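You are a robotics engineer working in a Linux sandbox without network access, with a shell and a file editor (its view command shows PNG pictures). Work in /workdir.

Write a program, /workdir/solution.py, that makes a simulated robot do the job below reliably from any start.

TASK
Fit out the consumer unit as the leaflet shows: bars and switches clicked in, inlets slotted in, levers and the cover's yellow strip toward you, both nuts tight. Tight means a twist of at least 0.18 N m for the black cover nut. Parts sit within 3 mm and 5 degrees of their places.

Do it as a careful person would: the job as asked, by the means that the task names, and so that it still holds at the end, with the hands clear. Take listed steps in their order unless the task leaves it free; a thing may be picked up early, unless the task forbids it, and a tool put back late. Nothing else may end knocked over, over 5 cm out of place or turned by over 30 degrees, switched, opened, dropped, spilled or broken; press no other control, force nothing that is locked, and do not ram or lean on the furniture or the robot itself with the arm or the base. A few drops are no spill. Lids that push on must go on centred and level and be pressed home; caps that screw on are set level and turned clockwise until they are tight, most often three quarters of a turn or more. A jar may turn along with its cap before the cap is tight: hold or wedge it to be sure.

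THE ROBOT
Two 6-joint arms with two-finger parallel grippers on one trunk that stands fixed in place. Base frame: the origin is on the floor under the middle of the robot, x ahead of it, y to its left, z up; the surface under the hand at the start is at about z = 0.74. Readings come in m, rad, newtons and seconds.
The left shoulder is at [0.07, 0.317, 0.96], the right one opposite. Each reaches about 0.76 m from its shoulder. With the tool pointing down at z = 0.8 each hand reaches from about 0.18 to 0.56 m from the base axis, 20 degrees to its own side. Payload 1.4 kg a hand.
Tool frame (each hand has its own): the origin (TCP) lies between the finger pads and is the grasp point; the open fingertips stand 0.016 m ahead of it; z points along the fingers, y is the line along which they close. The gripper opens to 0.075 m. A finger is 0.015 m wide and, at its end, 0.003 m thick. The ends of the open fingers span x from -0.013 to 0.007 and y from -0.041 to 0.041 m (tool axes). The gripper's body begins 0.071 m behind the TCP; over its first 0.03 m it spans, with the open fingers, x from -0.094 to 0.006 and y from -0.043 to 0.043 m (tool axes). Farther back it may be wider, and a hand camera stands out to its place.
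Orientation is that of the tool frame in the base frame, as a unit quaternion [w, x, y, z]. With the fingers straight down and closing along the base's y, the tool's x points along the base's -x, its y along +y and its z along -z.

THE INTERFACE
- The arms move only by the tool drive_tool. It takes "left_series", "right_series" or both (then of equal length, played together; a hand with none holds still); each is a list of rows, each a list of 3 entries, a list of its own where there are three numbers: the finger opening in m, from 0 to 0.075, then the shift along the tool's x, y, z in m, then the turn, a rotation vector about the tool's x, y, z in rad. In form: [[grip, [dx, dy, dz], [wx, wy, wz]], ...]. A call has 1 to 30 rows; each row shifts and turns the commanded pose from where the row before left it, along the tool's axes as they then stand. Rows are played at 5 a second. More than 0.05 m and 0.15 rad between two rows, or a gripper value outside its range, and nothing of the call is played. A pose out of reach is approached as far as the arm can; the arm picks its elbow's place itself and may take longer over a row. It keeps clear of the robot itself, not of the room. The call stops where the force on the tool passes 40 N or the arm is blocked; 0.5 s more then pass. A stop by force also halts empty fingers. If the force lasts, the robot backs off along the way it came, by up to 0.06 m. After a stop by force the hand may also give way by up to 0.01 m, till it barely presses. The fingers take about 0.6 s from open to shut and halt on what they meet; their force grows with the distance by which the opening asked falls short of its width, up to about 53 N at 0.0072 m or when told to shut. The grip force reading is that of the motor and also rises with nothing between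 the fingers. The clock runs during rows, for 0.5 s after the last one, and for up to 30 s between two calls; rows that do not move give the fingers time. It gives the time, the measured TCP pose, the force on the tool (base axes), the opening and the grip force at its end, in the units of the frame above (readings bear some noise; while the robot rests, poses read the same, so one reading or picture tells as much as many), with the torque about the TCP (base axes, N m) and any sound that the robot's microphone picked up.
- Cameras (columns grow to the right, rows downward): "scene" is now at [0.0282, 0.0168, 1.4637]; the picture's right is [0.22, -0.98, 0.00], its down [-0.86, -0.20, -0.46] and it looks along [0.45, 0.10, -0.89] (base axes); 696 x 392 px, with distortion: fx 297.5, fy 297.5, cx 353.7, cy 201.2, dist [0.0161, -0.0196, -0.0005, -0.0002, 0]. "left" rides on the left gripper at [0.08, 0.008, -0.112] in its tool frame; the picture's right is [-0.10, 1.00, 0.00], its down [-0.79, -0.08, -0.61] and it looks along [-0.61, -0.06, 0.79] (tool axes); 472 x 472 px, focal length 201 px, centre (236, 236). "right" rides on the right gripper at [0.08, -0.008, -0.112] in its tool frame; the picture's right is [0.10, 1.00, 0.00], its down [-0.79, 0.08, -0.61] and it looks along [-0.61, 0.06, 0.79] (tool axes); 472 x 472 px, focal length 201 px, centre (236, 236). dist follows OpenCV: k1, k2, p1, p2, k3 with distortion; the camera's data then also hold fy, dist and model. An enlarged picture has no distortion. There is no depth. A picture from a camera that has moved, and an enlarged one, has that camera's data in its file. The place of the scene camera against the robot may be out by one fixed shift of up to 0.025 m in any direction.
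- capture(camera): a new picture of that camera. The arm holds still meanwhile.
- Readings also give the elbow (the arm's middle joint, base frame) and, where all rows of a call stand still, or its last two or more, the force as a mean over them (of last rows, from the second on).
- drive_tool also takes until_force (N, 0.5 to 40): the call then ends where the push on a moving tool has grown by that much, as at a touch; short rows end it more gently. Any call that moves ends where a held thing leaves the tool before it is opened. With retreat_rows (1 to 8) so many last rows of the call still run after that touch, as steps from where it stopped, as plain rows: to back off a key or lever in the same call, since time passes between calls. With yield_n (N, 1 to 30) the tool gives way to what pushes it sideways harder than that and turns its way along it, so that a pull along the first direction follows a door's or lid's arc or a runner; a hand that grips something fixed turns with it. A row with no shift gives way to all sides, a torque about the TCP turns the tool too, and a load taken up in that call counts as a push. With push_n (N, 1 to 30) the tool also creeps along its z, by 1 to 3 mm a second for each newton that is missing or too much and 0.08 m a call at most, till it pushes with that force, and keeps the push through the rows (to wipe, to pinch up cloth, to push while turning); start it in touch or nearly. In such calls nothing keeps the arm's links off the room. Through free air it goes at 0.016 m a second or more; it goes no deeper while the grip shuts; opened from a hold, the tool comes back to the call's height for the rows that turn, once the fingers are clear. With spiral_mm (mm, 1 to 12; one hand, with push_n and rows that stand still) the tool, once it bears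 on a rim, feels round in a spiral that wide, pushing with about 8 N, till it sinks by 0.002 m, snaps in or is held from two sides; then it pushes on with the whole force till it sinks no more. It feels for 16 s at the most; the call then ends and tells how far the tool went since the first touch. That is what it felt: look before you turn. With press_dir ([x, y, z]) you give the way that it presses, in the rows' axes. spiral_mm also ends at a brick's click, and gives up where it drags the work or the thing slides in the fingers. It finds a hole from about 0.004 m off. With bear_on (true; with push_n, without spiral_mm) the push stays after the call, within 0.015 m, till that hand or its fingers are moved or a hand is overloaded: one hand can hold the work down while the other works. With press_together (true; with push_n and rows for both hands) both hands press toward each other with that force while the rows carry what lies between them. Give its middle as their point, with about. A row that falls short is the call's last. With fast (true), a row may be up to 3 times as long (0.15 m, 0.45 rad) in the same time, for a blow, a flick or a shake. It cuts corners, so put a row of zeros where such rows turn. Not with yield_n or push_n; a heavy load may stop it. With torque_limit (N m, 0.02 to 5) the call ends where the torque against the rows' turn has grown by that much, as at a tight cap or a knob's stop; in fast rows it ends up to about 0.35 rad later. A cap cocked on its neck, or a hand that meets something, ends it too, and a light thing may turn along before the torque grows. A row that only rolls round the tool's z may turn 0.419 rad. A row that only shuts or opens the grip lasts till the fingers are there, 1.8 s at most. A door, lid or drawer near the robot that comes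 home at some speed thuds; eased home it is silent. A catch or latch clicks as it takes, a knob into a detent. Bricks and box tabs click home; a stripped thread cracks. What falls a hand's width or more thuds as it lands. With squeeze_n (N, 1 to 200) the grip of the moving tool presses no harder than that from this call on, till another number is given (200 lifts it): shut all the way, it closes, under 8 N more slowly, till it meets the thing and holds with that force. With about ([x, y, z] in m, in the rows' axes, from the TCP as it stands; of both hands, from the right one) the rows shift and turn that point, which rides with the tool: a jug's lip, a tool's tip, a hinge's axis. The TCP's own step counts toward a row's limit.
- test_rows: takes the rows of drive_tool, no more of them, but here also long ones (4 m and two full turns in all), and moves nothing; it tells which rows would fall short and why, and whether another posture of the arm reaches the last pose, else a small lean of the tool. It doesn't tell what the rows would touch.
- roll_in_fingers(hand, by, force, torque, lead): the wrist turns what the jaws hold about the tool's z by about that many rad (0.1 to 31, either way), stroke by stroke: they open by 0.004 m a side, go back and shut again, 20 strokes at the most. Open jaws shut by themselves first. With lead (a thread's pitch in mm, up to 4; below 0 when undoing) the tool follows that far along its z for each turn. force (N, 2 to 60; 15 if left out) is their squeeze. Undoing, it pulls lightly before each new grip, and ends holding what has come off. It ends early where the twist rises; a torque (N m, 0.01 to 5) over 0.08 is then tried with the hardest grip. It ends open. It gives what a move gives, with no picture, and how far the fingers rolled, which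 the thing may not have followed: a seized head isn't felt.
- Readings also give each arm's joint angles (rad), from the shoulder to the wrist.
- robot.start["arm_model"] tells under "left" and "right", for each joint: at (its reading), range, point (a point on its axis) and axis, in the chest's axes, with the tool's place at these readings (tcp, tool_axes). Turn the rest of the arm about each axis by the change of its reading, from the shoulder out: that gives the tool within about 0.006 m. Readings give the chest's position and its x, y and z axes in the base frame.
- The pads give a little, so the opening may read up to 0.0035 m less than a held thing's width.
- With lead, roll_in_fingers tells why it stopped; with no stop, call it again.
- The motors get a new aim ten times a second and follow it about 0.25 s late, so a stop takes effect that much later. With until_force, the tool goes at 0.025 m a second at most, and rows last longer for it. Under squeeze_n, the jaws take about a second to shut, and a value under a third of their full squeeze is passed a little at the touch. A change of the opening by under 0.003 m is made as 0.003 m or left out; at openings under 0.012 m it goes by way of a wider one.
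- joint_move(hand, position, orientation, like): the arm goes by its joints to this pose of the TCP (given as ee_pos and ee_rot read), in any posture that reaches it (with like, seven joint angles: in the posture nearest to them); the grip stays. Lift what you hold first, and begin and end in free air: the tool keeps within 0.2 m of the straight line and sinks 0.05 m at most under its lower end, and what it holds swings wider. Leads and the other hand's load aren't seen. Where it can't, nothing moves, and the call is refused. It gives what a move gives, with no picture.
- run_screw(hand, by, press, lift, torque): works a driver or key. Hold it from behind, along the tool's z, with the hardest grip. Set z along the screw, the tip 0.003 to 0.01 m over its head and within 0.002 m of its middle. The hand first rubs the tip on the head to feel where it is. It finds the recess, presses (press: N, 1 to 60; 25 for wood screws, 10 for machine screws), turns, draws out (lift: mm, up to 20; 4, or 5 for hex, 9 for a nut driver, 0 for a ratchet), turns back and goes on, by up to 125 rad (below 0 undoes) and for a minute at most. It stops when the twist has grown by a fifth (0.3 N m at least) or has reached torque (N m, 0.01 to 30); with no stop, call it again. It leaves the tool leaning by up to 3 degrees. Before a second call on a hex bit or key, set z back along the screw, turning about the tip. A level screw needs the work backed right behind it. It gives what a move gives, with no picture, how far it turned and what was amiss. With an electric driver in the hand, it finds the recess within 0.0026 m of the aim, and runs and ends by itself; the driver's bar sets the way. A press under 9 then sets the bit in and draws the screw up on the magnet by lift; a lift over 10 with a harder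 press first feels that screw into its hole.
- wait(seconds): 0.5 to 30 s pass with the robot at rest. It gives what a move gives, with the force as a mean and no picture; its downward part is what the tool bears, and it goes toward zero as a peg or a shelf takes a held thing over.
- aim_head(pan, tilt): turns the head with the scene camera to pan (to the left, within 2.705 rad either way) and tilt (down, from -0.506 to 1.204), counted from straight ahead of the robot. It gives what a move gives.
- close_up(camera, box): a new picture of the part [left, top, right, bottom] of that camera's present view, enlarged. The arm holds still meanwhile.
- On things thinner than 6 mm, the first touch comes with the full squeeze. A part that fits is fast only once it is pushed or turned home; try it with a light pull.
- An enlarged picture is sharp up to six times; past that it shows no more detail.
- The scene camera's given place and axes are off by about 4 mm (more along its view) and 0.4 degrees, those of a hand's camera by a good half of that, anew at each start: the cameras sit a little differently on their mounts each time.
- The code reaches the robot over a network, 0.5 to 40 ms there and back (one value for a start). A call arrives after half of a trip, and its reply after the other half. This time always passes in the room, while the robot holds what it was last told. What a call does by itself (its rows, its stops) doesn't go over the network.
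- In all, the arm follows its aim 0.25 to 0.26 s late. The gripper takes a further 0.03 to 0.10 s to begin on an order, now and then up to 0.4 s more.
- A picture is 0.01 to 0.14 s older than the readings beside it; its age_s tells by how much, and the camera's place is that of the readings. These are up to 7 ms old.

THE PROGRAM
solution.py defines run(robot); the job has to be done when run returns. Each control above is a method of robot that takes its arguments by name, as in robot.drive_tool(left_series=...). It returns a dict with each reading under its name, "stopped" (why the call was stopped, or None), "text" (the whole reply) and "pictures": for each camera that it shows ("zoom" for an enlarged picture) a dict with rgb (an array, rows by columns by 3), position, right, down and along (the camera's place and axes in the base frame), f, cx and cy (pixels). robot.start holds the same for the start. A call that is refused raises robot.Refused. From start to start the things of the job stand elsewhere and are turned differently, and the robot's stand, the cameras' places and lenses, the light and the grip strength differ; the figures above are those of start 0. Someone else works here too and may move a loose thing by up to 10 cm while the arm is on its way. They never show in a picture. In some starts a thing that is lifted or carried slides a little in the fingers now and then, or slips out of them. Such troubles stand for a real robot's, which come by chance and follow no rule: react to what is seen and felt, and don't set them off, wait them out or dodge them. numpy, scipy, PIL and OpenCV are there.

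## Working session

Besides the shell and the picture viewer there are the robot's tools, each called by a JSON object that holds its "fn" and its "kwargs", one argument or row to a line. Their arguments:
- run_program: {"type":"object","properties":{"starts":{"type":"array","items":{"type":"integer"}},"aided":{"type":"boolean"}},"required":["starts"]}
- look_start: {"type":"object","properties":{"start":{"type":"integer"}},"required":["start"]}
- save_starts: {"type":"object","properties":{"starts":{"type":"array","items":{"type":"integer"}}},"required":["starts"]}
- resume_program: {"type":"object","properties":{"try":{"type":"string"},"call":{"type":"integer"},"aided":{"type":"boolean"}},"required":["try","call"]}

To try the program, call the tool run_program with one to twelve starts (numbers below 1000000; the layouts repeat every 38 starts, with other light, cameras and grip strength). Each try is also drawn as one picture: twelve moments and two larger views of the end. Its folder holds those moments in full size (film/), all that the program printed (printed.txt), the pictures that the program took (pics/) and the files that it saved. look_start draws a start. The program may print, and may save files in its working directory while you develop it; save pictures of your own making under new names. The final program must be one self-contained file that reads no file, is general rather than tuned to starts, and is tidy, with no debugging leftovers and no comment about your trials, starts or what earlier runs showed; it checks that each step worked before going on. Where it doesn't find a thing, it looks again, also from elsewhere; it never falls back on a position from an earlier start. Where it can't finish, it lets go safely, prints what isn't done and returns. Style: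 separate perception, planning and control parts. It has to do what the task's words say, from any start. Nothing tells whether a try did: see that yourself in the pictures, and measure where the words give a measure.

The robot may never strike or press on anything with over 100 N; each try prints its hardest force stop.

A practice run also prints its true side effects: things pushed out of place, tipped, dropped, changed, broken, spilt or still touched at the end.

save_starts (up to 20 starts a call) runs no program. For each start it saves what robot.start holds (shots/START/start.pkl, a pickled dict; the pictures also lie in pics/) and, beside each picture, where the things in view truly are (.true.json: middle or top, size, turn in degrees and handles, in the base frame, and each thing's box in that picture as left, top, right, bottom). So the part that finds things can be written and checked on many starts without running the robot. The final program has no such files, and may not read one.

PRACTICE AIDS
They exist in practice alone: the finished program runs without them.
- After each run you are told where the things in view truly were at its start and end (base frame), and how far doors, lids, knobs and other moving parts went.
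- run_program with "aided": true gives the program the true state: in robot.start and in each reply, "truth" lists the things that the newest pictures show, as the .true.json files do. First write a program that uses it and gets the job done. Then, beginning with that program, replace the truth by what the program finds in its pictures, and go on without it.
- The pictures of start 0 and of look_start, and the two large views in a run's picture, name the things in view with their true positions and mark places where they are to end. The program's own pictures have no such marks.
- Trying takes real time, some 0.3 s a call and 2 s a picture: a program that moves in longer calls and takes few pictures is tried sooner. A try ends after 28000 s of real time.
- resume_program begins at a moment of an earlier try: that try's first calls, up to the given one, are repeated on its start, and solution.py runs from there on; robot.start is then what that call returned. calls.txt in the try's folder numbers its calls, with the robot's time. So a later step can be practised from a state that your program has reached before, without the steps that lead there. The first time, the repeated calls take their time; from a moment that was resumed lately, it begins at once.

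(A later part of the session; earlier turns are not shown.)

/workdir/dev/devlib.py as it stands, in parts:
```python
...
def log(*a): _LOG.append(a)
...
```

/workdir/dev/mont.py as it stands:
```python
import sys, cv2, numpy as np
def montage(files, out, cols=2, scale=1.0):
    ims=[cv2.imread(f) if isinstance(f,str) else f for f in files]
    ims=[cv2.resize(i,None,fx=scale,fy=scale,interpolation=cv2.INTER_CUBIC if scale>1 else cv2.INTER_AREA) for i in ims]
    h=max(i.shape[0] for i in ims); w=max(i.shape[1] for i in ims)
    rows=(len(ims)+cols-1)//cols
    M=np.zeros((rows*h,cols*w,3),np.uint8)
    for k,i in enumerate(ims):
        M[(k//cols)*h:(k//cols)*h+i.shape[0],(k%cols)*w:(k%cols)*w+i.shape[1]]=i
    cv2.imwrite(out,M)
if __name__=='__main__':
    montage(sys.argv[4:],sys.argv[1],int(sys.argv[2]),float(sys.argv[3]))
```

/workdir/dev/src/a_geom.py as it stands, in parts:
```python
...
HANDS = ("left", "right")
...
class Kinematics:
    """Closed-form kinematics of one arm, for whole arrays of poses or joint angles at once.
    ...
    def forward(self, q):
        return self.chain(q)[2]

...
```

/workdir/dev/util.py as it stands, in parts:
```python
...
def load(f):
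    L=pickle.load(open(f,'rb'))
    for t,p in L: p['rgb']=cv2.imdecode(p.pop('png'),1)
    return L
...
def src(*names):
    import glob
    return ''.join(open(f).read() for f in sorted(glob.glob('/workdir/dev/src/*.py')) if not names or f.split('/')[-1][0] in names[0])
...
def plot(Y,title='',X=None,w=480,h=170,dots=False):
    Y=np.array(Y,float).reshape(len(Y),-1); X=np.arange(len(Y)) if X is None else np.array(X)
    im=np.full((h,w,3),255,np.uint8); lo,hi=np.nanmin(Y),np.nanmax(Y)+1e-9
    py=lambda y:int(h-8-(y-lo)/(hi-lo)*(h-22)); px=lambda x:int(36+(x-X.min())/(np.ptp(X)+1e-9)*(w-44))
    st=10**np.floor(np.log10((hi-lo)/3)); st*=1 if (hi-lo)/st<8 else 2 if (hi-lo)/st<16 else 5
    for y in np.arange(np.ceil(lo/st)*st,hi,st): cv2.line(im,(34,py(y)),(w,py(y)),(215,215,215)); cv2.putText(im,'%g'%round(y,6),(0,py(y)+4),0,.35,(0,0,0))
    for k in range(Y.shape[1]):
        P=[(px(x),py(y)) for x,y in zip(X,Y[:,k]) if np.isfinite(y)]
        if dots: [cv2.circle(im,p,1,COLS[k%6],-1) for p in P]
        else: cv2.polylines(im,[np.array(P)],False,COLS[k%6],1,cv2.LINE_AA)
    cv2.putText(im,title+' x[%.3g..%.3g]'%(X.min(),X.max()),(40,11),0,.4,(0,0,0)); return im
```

View /tmp/m.png

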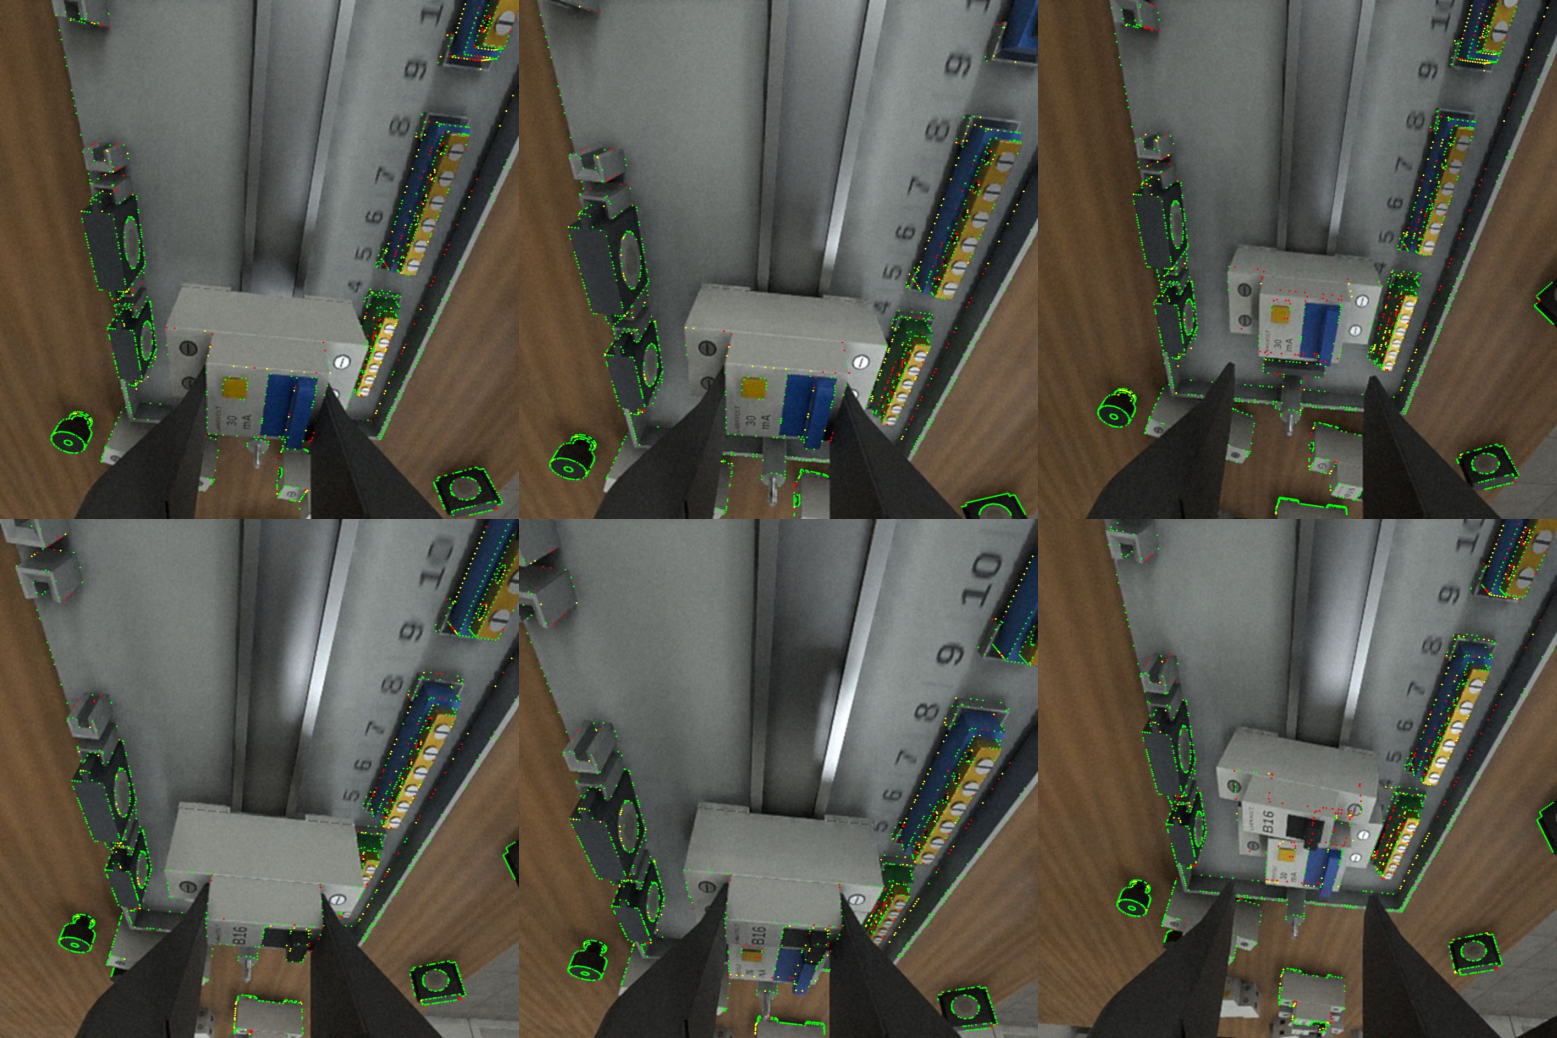

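```bash
cd /workdir/dev; export OMP_NUM_THREADS=1 OPENBLAS_NUM_THREADS=1; tail -1 ../runs/015*/calls.txt; cat > an7.py <<'E'
from util import *
import glob
exec(src('abcdef'))
d=pickle.load(open('/workdir/shots/0/start.pkl','rb'))
K={h:Kinematics(h,d['arm_model'][h],np.array(d['chest position'])) for h in HANDS}
L=[l for l in pickle.load(open(glob.glob('../runs/'+sys.argv[1]+'*')[0]+'/log.pkl','rb')) if l[0]=='follow']
np.set_printoptions(precision=1,floatmode='fixed'); I=[]
for h in HANDS:
    R=[l for l in L if l[1]==h and not l[8]]
    E=np.array([(K[h].forward(l[4])-K[h].forward(l[3]))[:3,3]*1e3 for l in R]); n=np.array([l[7] for l in R])
    print(h,len(R),'short moves',E[n<12].std(0),'long',E[n>=12].std(0)); print(R[-1][10][:12]*1e3,R[-1][10][12:24]*100)
    for j in range(6):
        Y=np.array([[(l[5]-l[4])[j]*1e3 if l[6][j]==s and (l[7]<12)==sh else np.nan for sh in (True,False) for s in (1,-1)] for l in R])
        I.append(plot(Y,h+str(j),dots=True,w=480,h=200))
montage(I,'/tmp/p.png',3)
E
sed -i 's/cv2.circle(im,p,1,/cv2.circle(im,p,2,/' util.py; python3 an7.py 015
```

```text
350 557.4 s close_up
left 44 short moves [3.4 1.3 5.3] long [1.1 1.3 2.4]
[ 1.9 -0.0 -1.2 -1.3  2.3 -1.1  3.9  8.6  6.4 11.3  7.8  7.3] [ 5.0  7.1  1.5  0.7  8.2  5.1  0.0 -0.1 -0.5 -0.7 -2.0 -0.1]
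right 65 short moves [1.0 0.9 2.2] long [1.1 1.2 1.4]
[-1.8  0.2 -0.6 -0.3 -1.0  0.3  3.6  7.5  6.4  9.4  4.9  5.1] [ 5.0  5.6  3.6  3.2  6.3  5.0  0.0 -0.2 -2.6  0.4 -2.9  0.0]
```

View /tmp/p.png

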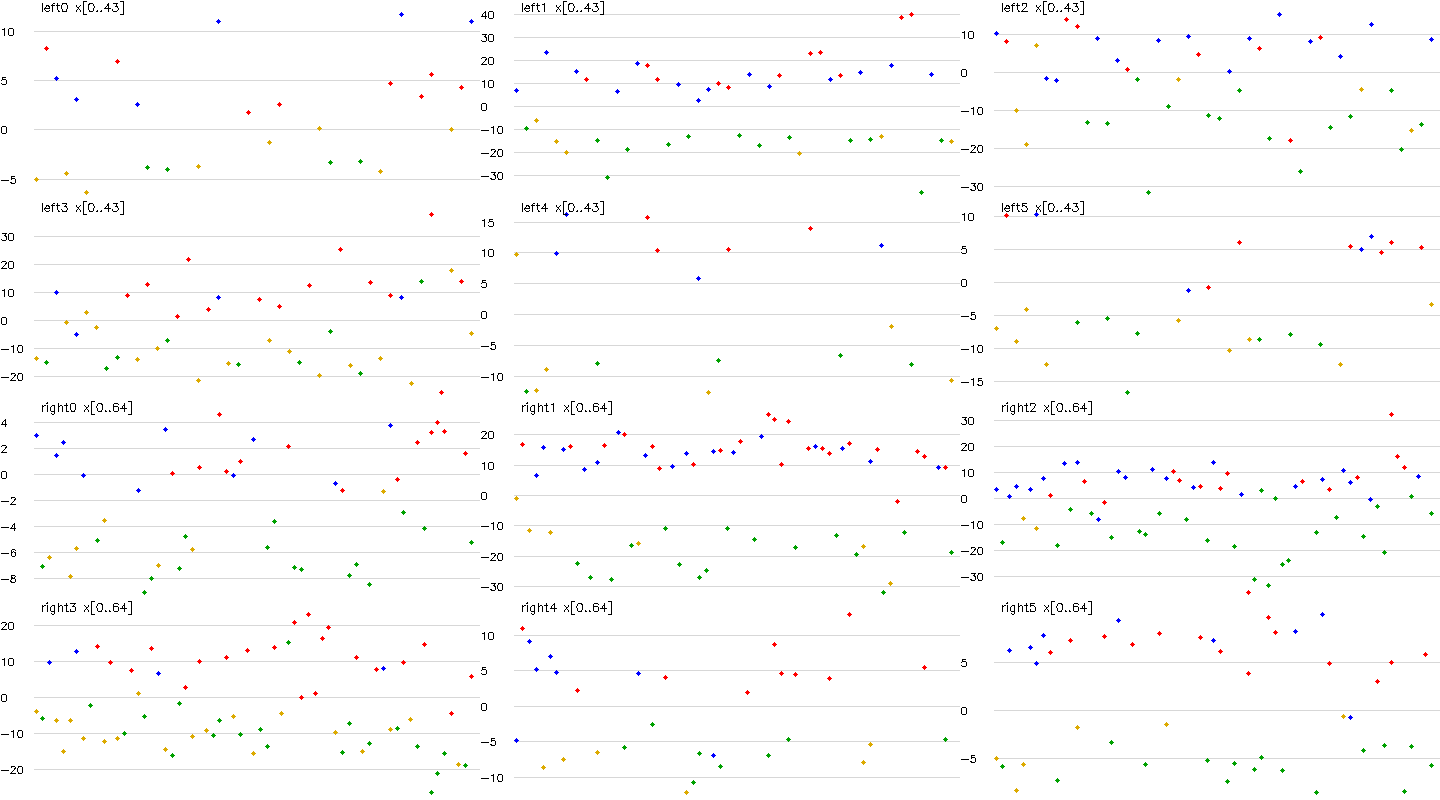

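```bash
cd /workdir; ls dev dev/src; wc -l dev/src/*.py dev/devlib.py; cat dev/build.sh
```

```text
# NOTES (dev only)
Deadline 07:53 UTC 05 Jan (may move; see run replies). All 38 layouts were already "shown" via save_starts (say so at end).
Leaflet order: 2) bars L->R green, blue, blue (front holders, screws up) 3) 4 inlets (back slots) 4) red main (slots1-2)+RCD (3-4)
5) 3 breakers 6) RCD 7) 3 breakers 8) cover (yellow strip toward robot) 9) 2 nuts on posts. Levers toward robot.
Truth lists only 16 things (no nuts, no base, only one of the 2 blue bars). shots/N = saved starts 0..39; dev/truth.py; dev/mont.py (montage).
Bars nearly always lie on side; wide switches mostly on side; breakers upright yaw -137..-47; inlets upright any yaw; cover any yaw, right side.
Parts lie up to 0.76 m from the left shoulder (top-down reach ~0.55) -> tilted grasps needed. Table z=0.74, always wood.
dev:
an4.py
an5.py
an6.py
an7.py
an8.py
an9.py
build.sh
cal1.py
cal2.py
cal3.py
cal4.py
cal5.py
devlib.py
exp1.py
exp2.py
exp3.py
exp4.py
exp5.py
exp6.py
exp7.py
exp8.py
exp9.py
explib.py
f1.py
far.py
fitmodel.py
fm1.py
fm2.py
fm3.py
fm4.py
mont.py
mv.sh
p1.py
par.json
pmodels.py
src
t1.py
t2.py
t3.py
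t4.py
t5.py
truth.py
util.py
v1.py
v2.py

dev/src:
a_geom.py
b_shapes.py
c_models.py
d_vision.py
e_detect.py
f_track.py
g_world.py
h_plan.py
i_arm.py
j_job.py
  167 dev/src/a_geom.py
  113 dev/src/b_shapes.py
  116 dev/src/c_models.py
  271 dev/src/d_vision.py
  233 dev/src/e_detect.py
  109 dev/src/f_track.py
   34 dev/src/g_world.py
  306 dev/src/h_plan.py
  219 dev/src/i_arm.py
  206 dev/src/j_job.py
   33 dev/devlib.py
 1807 total
#!/bin/bash
# usage: build.sh [exp file]   (dev build with logging)
cd /workdir; cat dev/src/*.py dev/devlib.py ${1:+dev/$1} > solution.py; python3 -m py_compile solution.py; rm -rf __pycache__
```

```bash
cd /workdir/dev; cat src/a_geom.py src/b_shapes.py src/c_models.py
```

```text
"""Fits out a consumer unit with two arms: bars, inlets, switches, cover and nuts.

The file has five parts: geometry, models of the things, perception, planning, control.
Poses are 4 x 4 matrices; lengths are in metres unless a model table says millimetres.
"""
import collections
import copy
import functools
import itertools

import cv2
import numpy as np
from scipy.spatial import ConvexHull
from scipy.spatial.transform import Rotation

# ======================================================================================
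# Geometry and arm kinematics
# ======================================================================================

DEG = np.pi / 180
MM = 1e-3
EX, EY, EZ = np.eye(3)
HANDS = ("left", "right")
TABLE_Z = 0.74


def unit(v):
    v = np.asarray(v, float)
    return v / np.maximum(np.linalg.norm(v, axis=-1, keepdims=True), 1e-12)


def rot(vector):
    return Rotation.from_rotvec(np.array(vector, float)).as_matrix()


def rotvec(matrix):
    return Rotation.from_matrix(matrix[..., :3, :3]).as_rotvec()


def pose(position=(0, 0, 0), rotation=np.eye(3)):
    position, rotation = np.asarray(position, float), np.asarray(rotation, float)
    T = np.zeros(np.broadcast_shapes(position.shape[:-1], rotation.shape[:-2]) + (4, 4))
    T[..., :3, :3], T[..., :3, 3], T[..., 3, 3] = rotation, position, 1
    return T


def inv(T):
    R = np.swapaxes(T[..., :3, :3], -1, -2)
    return pose(-(R @ T[..., :3, 3:])[..., 0], R)


def apply(T, points):
    return np.asarray(points, float) @ T[:3, :3].T + T[:3, 3]


def shifted(T, shift):
    """T moved by a vector that is given in the outer frame."""
    return pose(shift) @ T


def turned(T, vector, about=None):
    """T turned by a rotation vector about a point, both given in the outer frame."""
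    about = T[:3, 3] if about is None else np.asarray(about, float)
    R = rot(vector)
    return pose(about - R @ about, R) @ T


def between(A, B, fractions):
    """Poses on the straight way from A to B."""
    s = np.asarray(fractions, float)[..., None]
    turn = rotvec(B[:3, :3] @ A[:3, :3].T)
    return pose(A[:3, 3] + s * (B[:3, 3] - A[:3, 3]), rot(s * turn) @ A[:3, :3])


def gap(A, B):
    """Distance and angle between two poses."""
    return (float(np.linalg.norm(A[:3, 3] - B[:3, 3])),
            float(np.linalg.norm(rotvec(A[:3, :3] @ B[:3, :3].T))))


def wrap(angle):
    return (angle + np.pi) % (2 * np.pi) - np.pi


class Kinematics:
    """Closed-form kinematics of one arm, for whole arrays of poses or joint angles at once.

    The six angles are: swing, shoulder, elbow, wrist pitch, wrist yaw, roll. With all of them
    at zero the upper arm is upright, and forearm and tool point ahead.
    """
    SHOULDER_OUT, UPPER, FORE, FORE_UP, WRIST = 0.02, 0.264, 0.245, 0.06, 0.074
    WRIST_IN_TOOL = np.array([-0.044, 0.0, -0.1663])
    TOOL_AT_ZERO = np.array([[0.0, 0, 1], [0, 1, 0], [-1, 0, 0]])
    STIFFNESS = np.array([80.0, 80, 80, 10, 10, 10])
    JOINTS = [0, 1, 3, 4, 5, 6]
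    READING_AT_ZERO = np.array([0, 0, np.pi / 2, 0, np.pi / 2, 0])

    def __init__(self, hand, arm_model, chest):
        self.sign = np.array([-1, 1, 1, 1, 1, -1] if hand == "left" else [1, 1, 1, 1, -1, 1])
        points = np.array(arm_model["point"]) + chest
        self.root = np.array([points[0, 0], points[0, 1], points[1, 2]])
        ends = self.from_reading(np.array(arm_model["range"]).T)
        self.low, self.high = ends.min(0), ends.max(0)

    def from_reading(self, reading):
        return (np.asarray(reading)[..., self.JOINTS] - self.READING_AT_ZERO) * self.sign

    def chain(self, q):
        """Points on the six joints, their axes, and the tool's pose."""
        q = np.asarray(q, float)
        axes_at_zero = (EZ, EY, EY, EY, EZ, EX)
        links = (self.SHOULDER_OUT * EX, self.UPPER * EZ, self.FORE * EX + self.FORE_UP * EZ,
                 self.WRIST * EX, 0 * EX, -self.TOOL_AT_ZERO @ self.WRIST_IN_TOOL)
        R = np.broadcast_to(np.eye(3), q.shape[:-1] + (3, 3))
        p = np.broadcast_to(self.root, q.shape[:-1] + (3,))
        points, axes = [], []
        for j in range(6):
            points.append(p)
            axes.append(R @ axes_at_zero[j])
            R = R @ rot(q[..., j, None].reshape(-1, 1) * axes_at_zero[j]).reshape(R.shape)
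            p = p + R @ links[j]
        return np.stack(points, -2), np.stack(axes, -2), pose(p, R @ self.TOOL_AT_ZERO)

    def forward(self, q):
        return self.chain(q)[2]

    def jacobian(self, q):
        """Shift and turn of the tool for a unit turn of each joint."""
        points, axes, T = self.chain(q)
        return np.vstack([np.cross(axes, T[:3, 3] - points).T, axes.T])

    def weight_torques(self, q):
        """The torques that the arm's own weight puts on its joints."""
        points, axes, T = self.chain(q)
        weights = ((15, points[1:3].mean(0), 1), (15, (points[2] + 2 * points[3]) / 3, 2),
                   (4, points[4] + 0.04 * axes[4], 3), (8, apply(T, (-0.04, 0, -0.09)), 5))
        return sum((np.cross(place - points, -weight * EZ) * axes).sum(1) * (np.arange(6) <= link)
                   for weight, place, link in weights)

    def give(self, q, point):
        """How far each joint gives for a newton along x, y and z at a point of the tool."""
        points, axes, T = self.chain(q)
        return np.cross(axes, apply(T, point) - points) / self.STIFFNESS[:, None]

    def inverse(self, T, offsets=0.0):
        """Joint angles, less offsets, for tool poses, and how far (rad) they keep from the nearest limit."""
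        R = T[..., :3, :3]
        wrist = T[..., :3, 3] + R @ self.WRIST_IN_TOOL - self.root
        swing = np.arctan2(wrist[..., 1], wrist[..., 0])
        zero = np.zeros_like(swing)
        out = np.stack([np.cos(swing), np.sin(swing), zero], -1)
        side = np.stack([-np.sin(swing), np.cos(swing), zero], -1)
        z = R[..., 2]
        pitch = np.arctan2(-z[..., 2], (z * out).sum(-1))
        yaw = np.arcsin(np.clip((z * side).sum(-1), -1, 1))
        down = -(out * np.sin(pitch)[..., None] + EZ * np.cos(pitch)[..., None])
        roll = np.arctan2(-(R[..., 1] * down).sum(-1), (R[..., 0] * down).sum(-1))
        r = np.hypot(wrist[..., 0], wrist[..., 1]) - self.SHOULDER_OUT - self.WRIST * np.cos(pitch)
        h = wrist[..., 2] + self.WRIST * np.sin(pitch)
        fore = np.hypot(self.FORE, self.FORE_UP)
        cosine = (r * r + h * h - self.UPPER ** 2 - fore ** 2) / (2 * self.UPPER * fore)
        bend = np.arccos(np.clip(cosine, -1, 1))
        shoulder = np.arctan2(r, h) - np.arctan2(fore * np.sin(bend), self.UPPER + fore * np.cos(bend))
        elbow = bend - np.pi / 2 + np.arctan2(self.FORE_UP, self.FORE)
        q = np.stack([swing, shoulder, elbow, wrap(pitch - shoulder - elbow), yaw, roll], -1) - offsets
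        room = np.minimum(np.minimum(q - self.low, self.high - q).min(-1), bend / 2)
        return q, np.where(np.abs(cosine) <= 1, room, np.minimum(room, 1 - np.abs(cosine)))


# ======================================================================================
# Models: every thing is a union of coloured convex solids
# ======================================================================================

WOOD, WHITE, GREY, SLATE = (140, 96, 60), (215, 210, 202), (160, 160, 156), (72, 72, 73)
BLACK, STEEL, BRASS, YELLOW = (45, 44, 44), (135, 130, 120), (150, 108, 30), (215, 175, 50)
BLUE, GREEN, RED, SOOT = (52, 100, 175), (50, 135, 55), (190, 45, 40), (12, 12, 12)


class Solid:
    """A convex solid through rings of points (mm), which run anticlockwise, lowest first."""

    def __init__(self, rings, colour, smooth=False, sharp=True):
        self.rings = np.array(rings, float)
        self.colour, self.smooth = colour, smooth
        self.sharp = sharp  # whether its edges are exact and steady enough to be fitted

    def moved(self, shift=(0, 0, 0), turn=(0, 0, 0)):
        return Solid(self.rings @ rot(turn).T + shift, self.colour, self.smooth, self.sharp)

    def faces_and_edges(self):
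        """Planes (normal, offset), and edges (two ends, two face normals, smooth or not)."""
        V = self.rings * MM
        ahead = np.roll(V, -1, 1)
        sides = unit(np.cross(ahead[1:] - V[:-1], V[1:] - ahead[:-1]))
        caps = unit(np.cross(V, ahead).sum(1))[[0, -1]] * [[-1], [1]]
        normals = np.vstack([caps, sides.reshape(-1, 3)])
        planes = np.column_stack([normals, (V.reshape(-1, 3) @ normals.T).max(0)])
        count = V.shape[1]
        layers = np.concatenate([np.tile(caps[0], (1, count, 1)), sides, np.tile(caps[1], (1, count, 1))])
        around = np.stack([V, ahead, layers[:-1], layers[1:]], 2).reshape(-1, 4, 3)
        upward = np.stack([V[:-1], V[1:], sides, np.roll(sides, 1, 1)], 2).reshape(-1, 4, 3)
        smooth = np.r_[np.zeros(len(around), bool), np.full(len(upward), self.smooth)]
        return planes, np.concatenate([around, upward]), smooth


def rect(x, y, z):
    """A level rectangle; x and y are half sizes or (from, to) pairs."""
    (x0, x1), (y0, y1) = (sorted(v) if np.ndim(v) else (-v, v) for v in (x, y))
    return [(x0, y0, z), (x1, y0, z), (x1, y1, z), (x0, y1, z)]


def box(x, y, z, colour, sharp=True):
    return Solid([rect(x, y, z[0]), rect(x, y, z[1])], colour, sharp=sharp)


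def cylinder(x, y, radius, z, colour, sharp=True, sides=14):
    angles = np.arange(sides) * 2 * np.pi / sides
    radius = radius * (1 + np.pi ** 2 / (3 * sides ** 2))
    rings = [[(x + radius * np.cos(a), y + radius * np.sin(a), h) for a in angles] for h in z]
    return Solid(rings, colour, smooth=True, sharp=sharp)


class Shape:
    """Solids packed into arrays, with points sampled along their edges."""
    PLANES, CORNERS = 16, 28

    def __init__(self, solids, spacing=1.5 * MM):
        self.solids = solids
        self.colour = np.array([s.colour for s in solids], float)
        self.sharp = np.array([s.sharp for s in solids])
        self.corners = np.array([np.resize(s.rings * MM, (self.CORNERS, 3)) for s in solids])
        planes, edges, smooth = zip(*(s.faces_and_edges() for s in solids))
        self.planes = np.array([np.resize(p, (self.PLANES, 4)) for p in planes])
        owner = np.repeat(np.arange(len(solids)), [len(e) for e in edges])
        self.edges = np.concatenate(edges)
        lengths = np.linalg.norm(self.edges[:, 1] - self.edges[:, 0], axis=1)
        counts = np.round(lengths / spacing + 0.2).astype(int) * self.sharp[owner]
        order = np.random.default_rng(0).permutation(counts.sum())
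        self.edge = np.repeat(np.arange(len(counts)), counts)[order]
        self.fraction = np.concatenate([(np.arange(n) + 0.5) / n for n in counts])[order]
        ends = self.edges[self.edge]
        self.points = ends[:, 0] + self.fraction[:, None] * (ends[:, 1] - ends[:, 0])
        self.directions = unit(ends[:, 1] - ends[:, 0])
        self.normals = ends[:, 2:]
        self.smooth = np.concatenate(smooth)[self.edge]
        self.owner = owner[self.edge]
        self.low, self.high = self.corners.min((0, 1)), self.corners.max((0, 1))
        self.middle = (self.low + self.high) / 2
        self.radius = np.linalg.norm(self.high - self.low) / 2
        low, high = self.corners.min(1), self.corners.max(1)
        within = ((low[:, None] > low - 0.3 * MM) & (high[:, None] < high + 0.3 * MM)).all(2)
        self.blocks = np.stack([low, high])[:, within.sum(1) == 1]

    def distance(self, points, far):
        """How far points are from the boxes round the solids; only roughly beyond `far`."""
        def from_box(p, low, high):
            beyond = np.maximum(low - p, p - high)
            return np.sqrt((np.maximum(beyond, 0) ** 2).sum(-1)) + np.minimum(beyond.max(-1), 0)

        distance = from_box(points, self.low, self.high)
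        close = distance < far
        distance[close] = from_box(points[close, None], *self.blocks).min(-1)
        return distance


class Body:
    """A thing of some kind at a pose."""

    def __init__(self, kind, T):
        self.kind, self.T = kind, T
        self.fixed = kind in ("unit", "leaflet", "trunk")
        self.redness = 0.0  # of a wide switch: how much more red than blue was seen on it

    @property
    def shape(self):
        return SHAPES[self.kind]

    @property
    def middle(self):
        return apply(self.T, self.shape.middle)


SIDES = (-1, 1)
UPRIGHT_DISC = (np.pi / 2, 0, 0)

# Places in the unit's frame (mm): x runs along the rail to the right, y away from the robot.
FLOOR, RIM, POST_X, POST_TOP, STUD_TOP = 3, 21, 138, 52, 68.5
RAIL_SEAT, PITCH, COVER_TOP = 5, 18.2, 33
BAR_X, BAR_Y = (-80, 0, 80), -66
INLET_X, INLET_Y = (-84, -28, 28, 84), 80.1


def switch_shape(modules, colour):
    """A rail switch standing on its feet, with the lever toward -y."""
    w = 9 * modules - 0.15
    solids = [box(w, 41, (5.6, 44), WHITE), box(w, 22.1, (44, 66), WHITE),
              box(w - 2.1, (-16.7, -10.4), (66, 73), colour), box(w - 2, (-18, 0), (66, 66.4), colour)]
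    for s in SIDES:
        foot = (17.8 * s, 41 * s)
        solids.append(Solid([rect(w - 1.5, (20.1 * s, 40 * s), 0), rect(w, foot, 2.5), rect(w, foot, 5.6)], WHITE))
        for x in 18 * (np.arange(modules) - (modules - 1) / 2):
            solids.append(cylinder(x, 32 * s, 3.8, (44, 44.2), STEEL, sharp=False, sides=8))
            solids.append(box((x - 3.9, x + 3.9), (41 * s, 41.2 * s), (20, 30), BLACK))
    if colour == BLUE:
        solids.append(box((4.2, 12.9), (7.2, 16), (66, 67.6), YELLOW))
    return Shape(solids)


def bar_shape(colour):
    solids = [Solid([rect(29, 5.5, 0), rect(30, 6.5, 1), rect(30, 6.5, 16)], colour), box(28, 3.75, (16, 24), BRASS)]
    for x in 9 * (np.arange(6) - 2.5):
        solids.append(cylinder(x, 0, 2.6, (24, 26), STEEL, sharp=False, sides=8))
        solids.append(cylinder(x, 20, 1.95, (-3.85, 3.85), BLACK, sides=8).moved(turn=UPRIGHT_DISC))
    return Shape(solids, 1.2 * MM)


def inlet_shape():
    return Shape([box(17.3, 6.9, (0, 36), SLATE), box(22, 2, (0, 35), SLATE),
                  cylinder(0, 18, 11.5, (-7.4, 7.4), (190, 180, 170)).moved(turn=UPRIGHT_DISC)], 1.2 * MM)


def nut_shape():
    return Shape([cylinder(0, 0, 12.2, (12, 26), BLACK), cylinder(0, 0, 8.5, (0, 2), BLACK),
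                  cylinder(0, 0, 6, (2, 12), BLACK), cylinder(0, 0, 2.75, (26, 26.05), SOOT, sides=8)], MM)


def cover_shape():
    """The cover with its window and the collar round it; the yellow strip lies toward -y."""
    plate, collar = (COVER_TOP - 2.5, COVER_TOP), (COVER_TOP, 46)
    solids = [box(111, (-60, -38), (COVER_TOP, COVER_TOP + 0.2), YELLOW)]
    for s in SIDES:
        solids += [box(155, (23.5 * s, 95 * s), plate, WHITE), box((111 * s, 155 * s), 23.5, plate, WHITE),
                   box(155, (92 * s, 95 * s), (0, plate[0]), WHITE), box((152 * s, 155 * s), 92, (0, plate[0]), WHITE),
                   box(113.9, (23.5 * s, 26.4 * s), collar, WHITE), box((111 * s, 113.9 * s), 23.5, collar, WHITE),
                   cylinder(POST_X * s, 0, 3.3, (COVER_TOP, COVER_TOP + 0.05), BLACK, sharp=False, sides=8)]
    return Shape(solids, 2.5 * MM)


def pocket(x, y, half_x, half_y, cheek, top, wall, lead):
    """Two U-shaped guides with a lead-in, which take a part by its ends."""
    levels = ((0, FLOOR), (0, top - lead), (lead, top))
    solids = []
    for s in SIDES:
        end = x + s * (half_x + wall)
        across = (y - half_y - wall, y + half_y + wall)
        solids.append(Solid([rect((x + s * (half_x + d), end), across, z) for d, z in levels], GREY))
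        for r in SIDES:
            rings = [rect((x + s * cheek, end), (y + r * (half_y + d), y + r * (half_y + wall)), z) for d, z in levels]
            solids.append(Solid(rings, GREY))
    return solids


def unit_shape():
    solids = [box(155, 95, (0, FLOOR), GREY), box(155, (-95, -92.1), (FLOOR, RIM), GREY),
              box(121, 17.5, (FLOOR, 10.5), STEEL, sharp=False)]
    for s in SIDES:
        stop = [rect((x * s, 118 * s), 22, z) for x, z in ((109.5, FLOOR), (109.5, 25), (112.5, 29.2))]
        solids += [box((152.1 * s, 155 * s), 92.1, (FLOOR, RIM), GREY), Solid(stop, SLATE),
                   box((112 * s, 155 * s), (92.1, 95), (FLOOR, RIM), GREY),
                   box((155 * s, 177 * s), 11.9, (0, FLOOR), GREY),
                   cylinder(POST_X * s, 0, 7, (FLOOR, POST_TOP), GREY),
                   cylinder(POST_X * s, 0, 2.5, (POST_TOP, STUD_TOP), STEEL, sharp=False, sides=8)]
    for x in BAR_X:
        solids += pocket(x, BAR_Y, 30.3, 6.8, 24.4, 9, 2.7, 2.3)
    for x in INLET_X:
        solids += pocket(x, INLET_Y, 22.3, 2.3, 18.3, 27.2, 3.1, 1.8)
    return Shape(solids, 2.5 * MM)


def finger_shape(side):
    """A finger as its hand's camera sees it, in the tool's axes and with the pad at y = 0."""
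    levels = ((-62, -94, 4, 30), (-35, -56, 2.5, 20), (-11, -32.5, 1.3, 8), (15, -6.5, 0, 2.5))
    rings = [[(back, side * inner, z), (5, side * inner, z), (5, side * outer, z), (back, side * (inner + 2), z)][::side]
             for z, back, inner, outer in levels]
    return Shape([Solid(rings[k:k + 2], BLACK, sharp=k == 2) for k in range(3)], MM)


SHAPES = {"finger +": finger_shape(1), "finger -": finger_shape(-1),
          "breaker": switch_shape(1, BLACK), "main switch": switch_shape(2, RED),
          "leakage switch": switch_shape(2, BLUE), "earth bar": bar_shape(GREEN),
          "neutral bar": bar_shape(BLUE), "inlet": inlet_shape(), "nut": nut_shape(),
          "cover": cover_shape(), "unit": unit_shape(),
          "leaflet": Shape([box(210, (0, 2), (0, 305), WHITE)], 2.5 * MM),
          "trunk": Shape([box((-100, 155), 410, (800, 895), BLACK), box((-120, 20), 70, (895, 1500), BLACK)], 1)}
WIDE_SWITCHES, BARS = ("main switch", "leakage switch"), ("earth bar", "neutral bar")
SWITCHES = WIDE_SWITCHES + ("breaker",)
WEIGHTS = {"main switch": 2.0, "leakage switch": 2.0, "breaker": 1.1, "earth bar": 0.5, "neutral bar": 0.5,
           "inlet": 0.2, "nut": 0.1, "cover": 2.5}


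def resting(kind, up, x=0.0, y=0.0, yaw=0.0):
    """The pose of a thing that rests on the table with this axis up and its middle over x, y."""
    shape = SHAPES[kind]
    R = rot(yaw * EZ) @ Rotation.align_vectors([EZ], [up])[0].as_matrix()
    middle = R @ shape.middle
    return pose((x - middle[0], y - middle[1], TABLE_Z - (shape.corners @ R[2]).min()), R)
```

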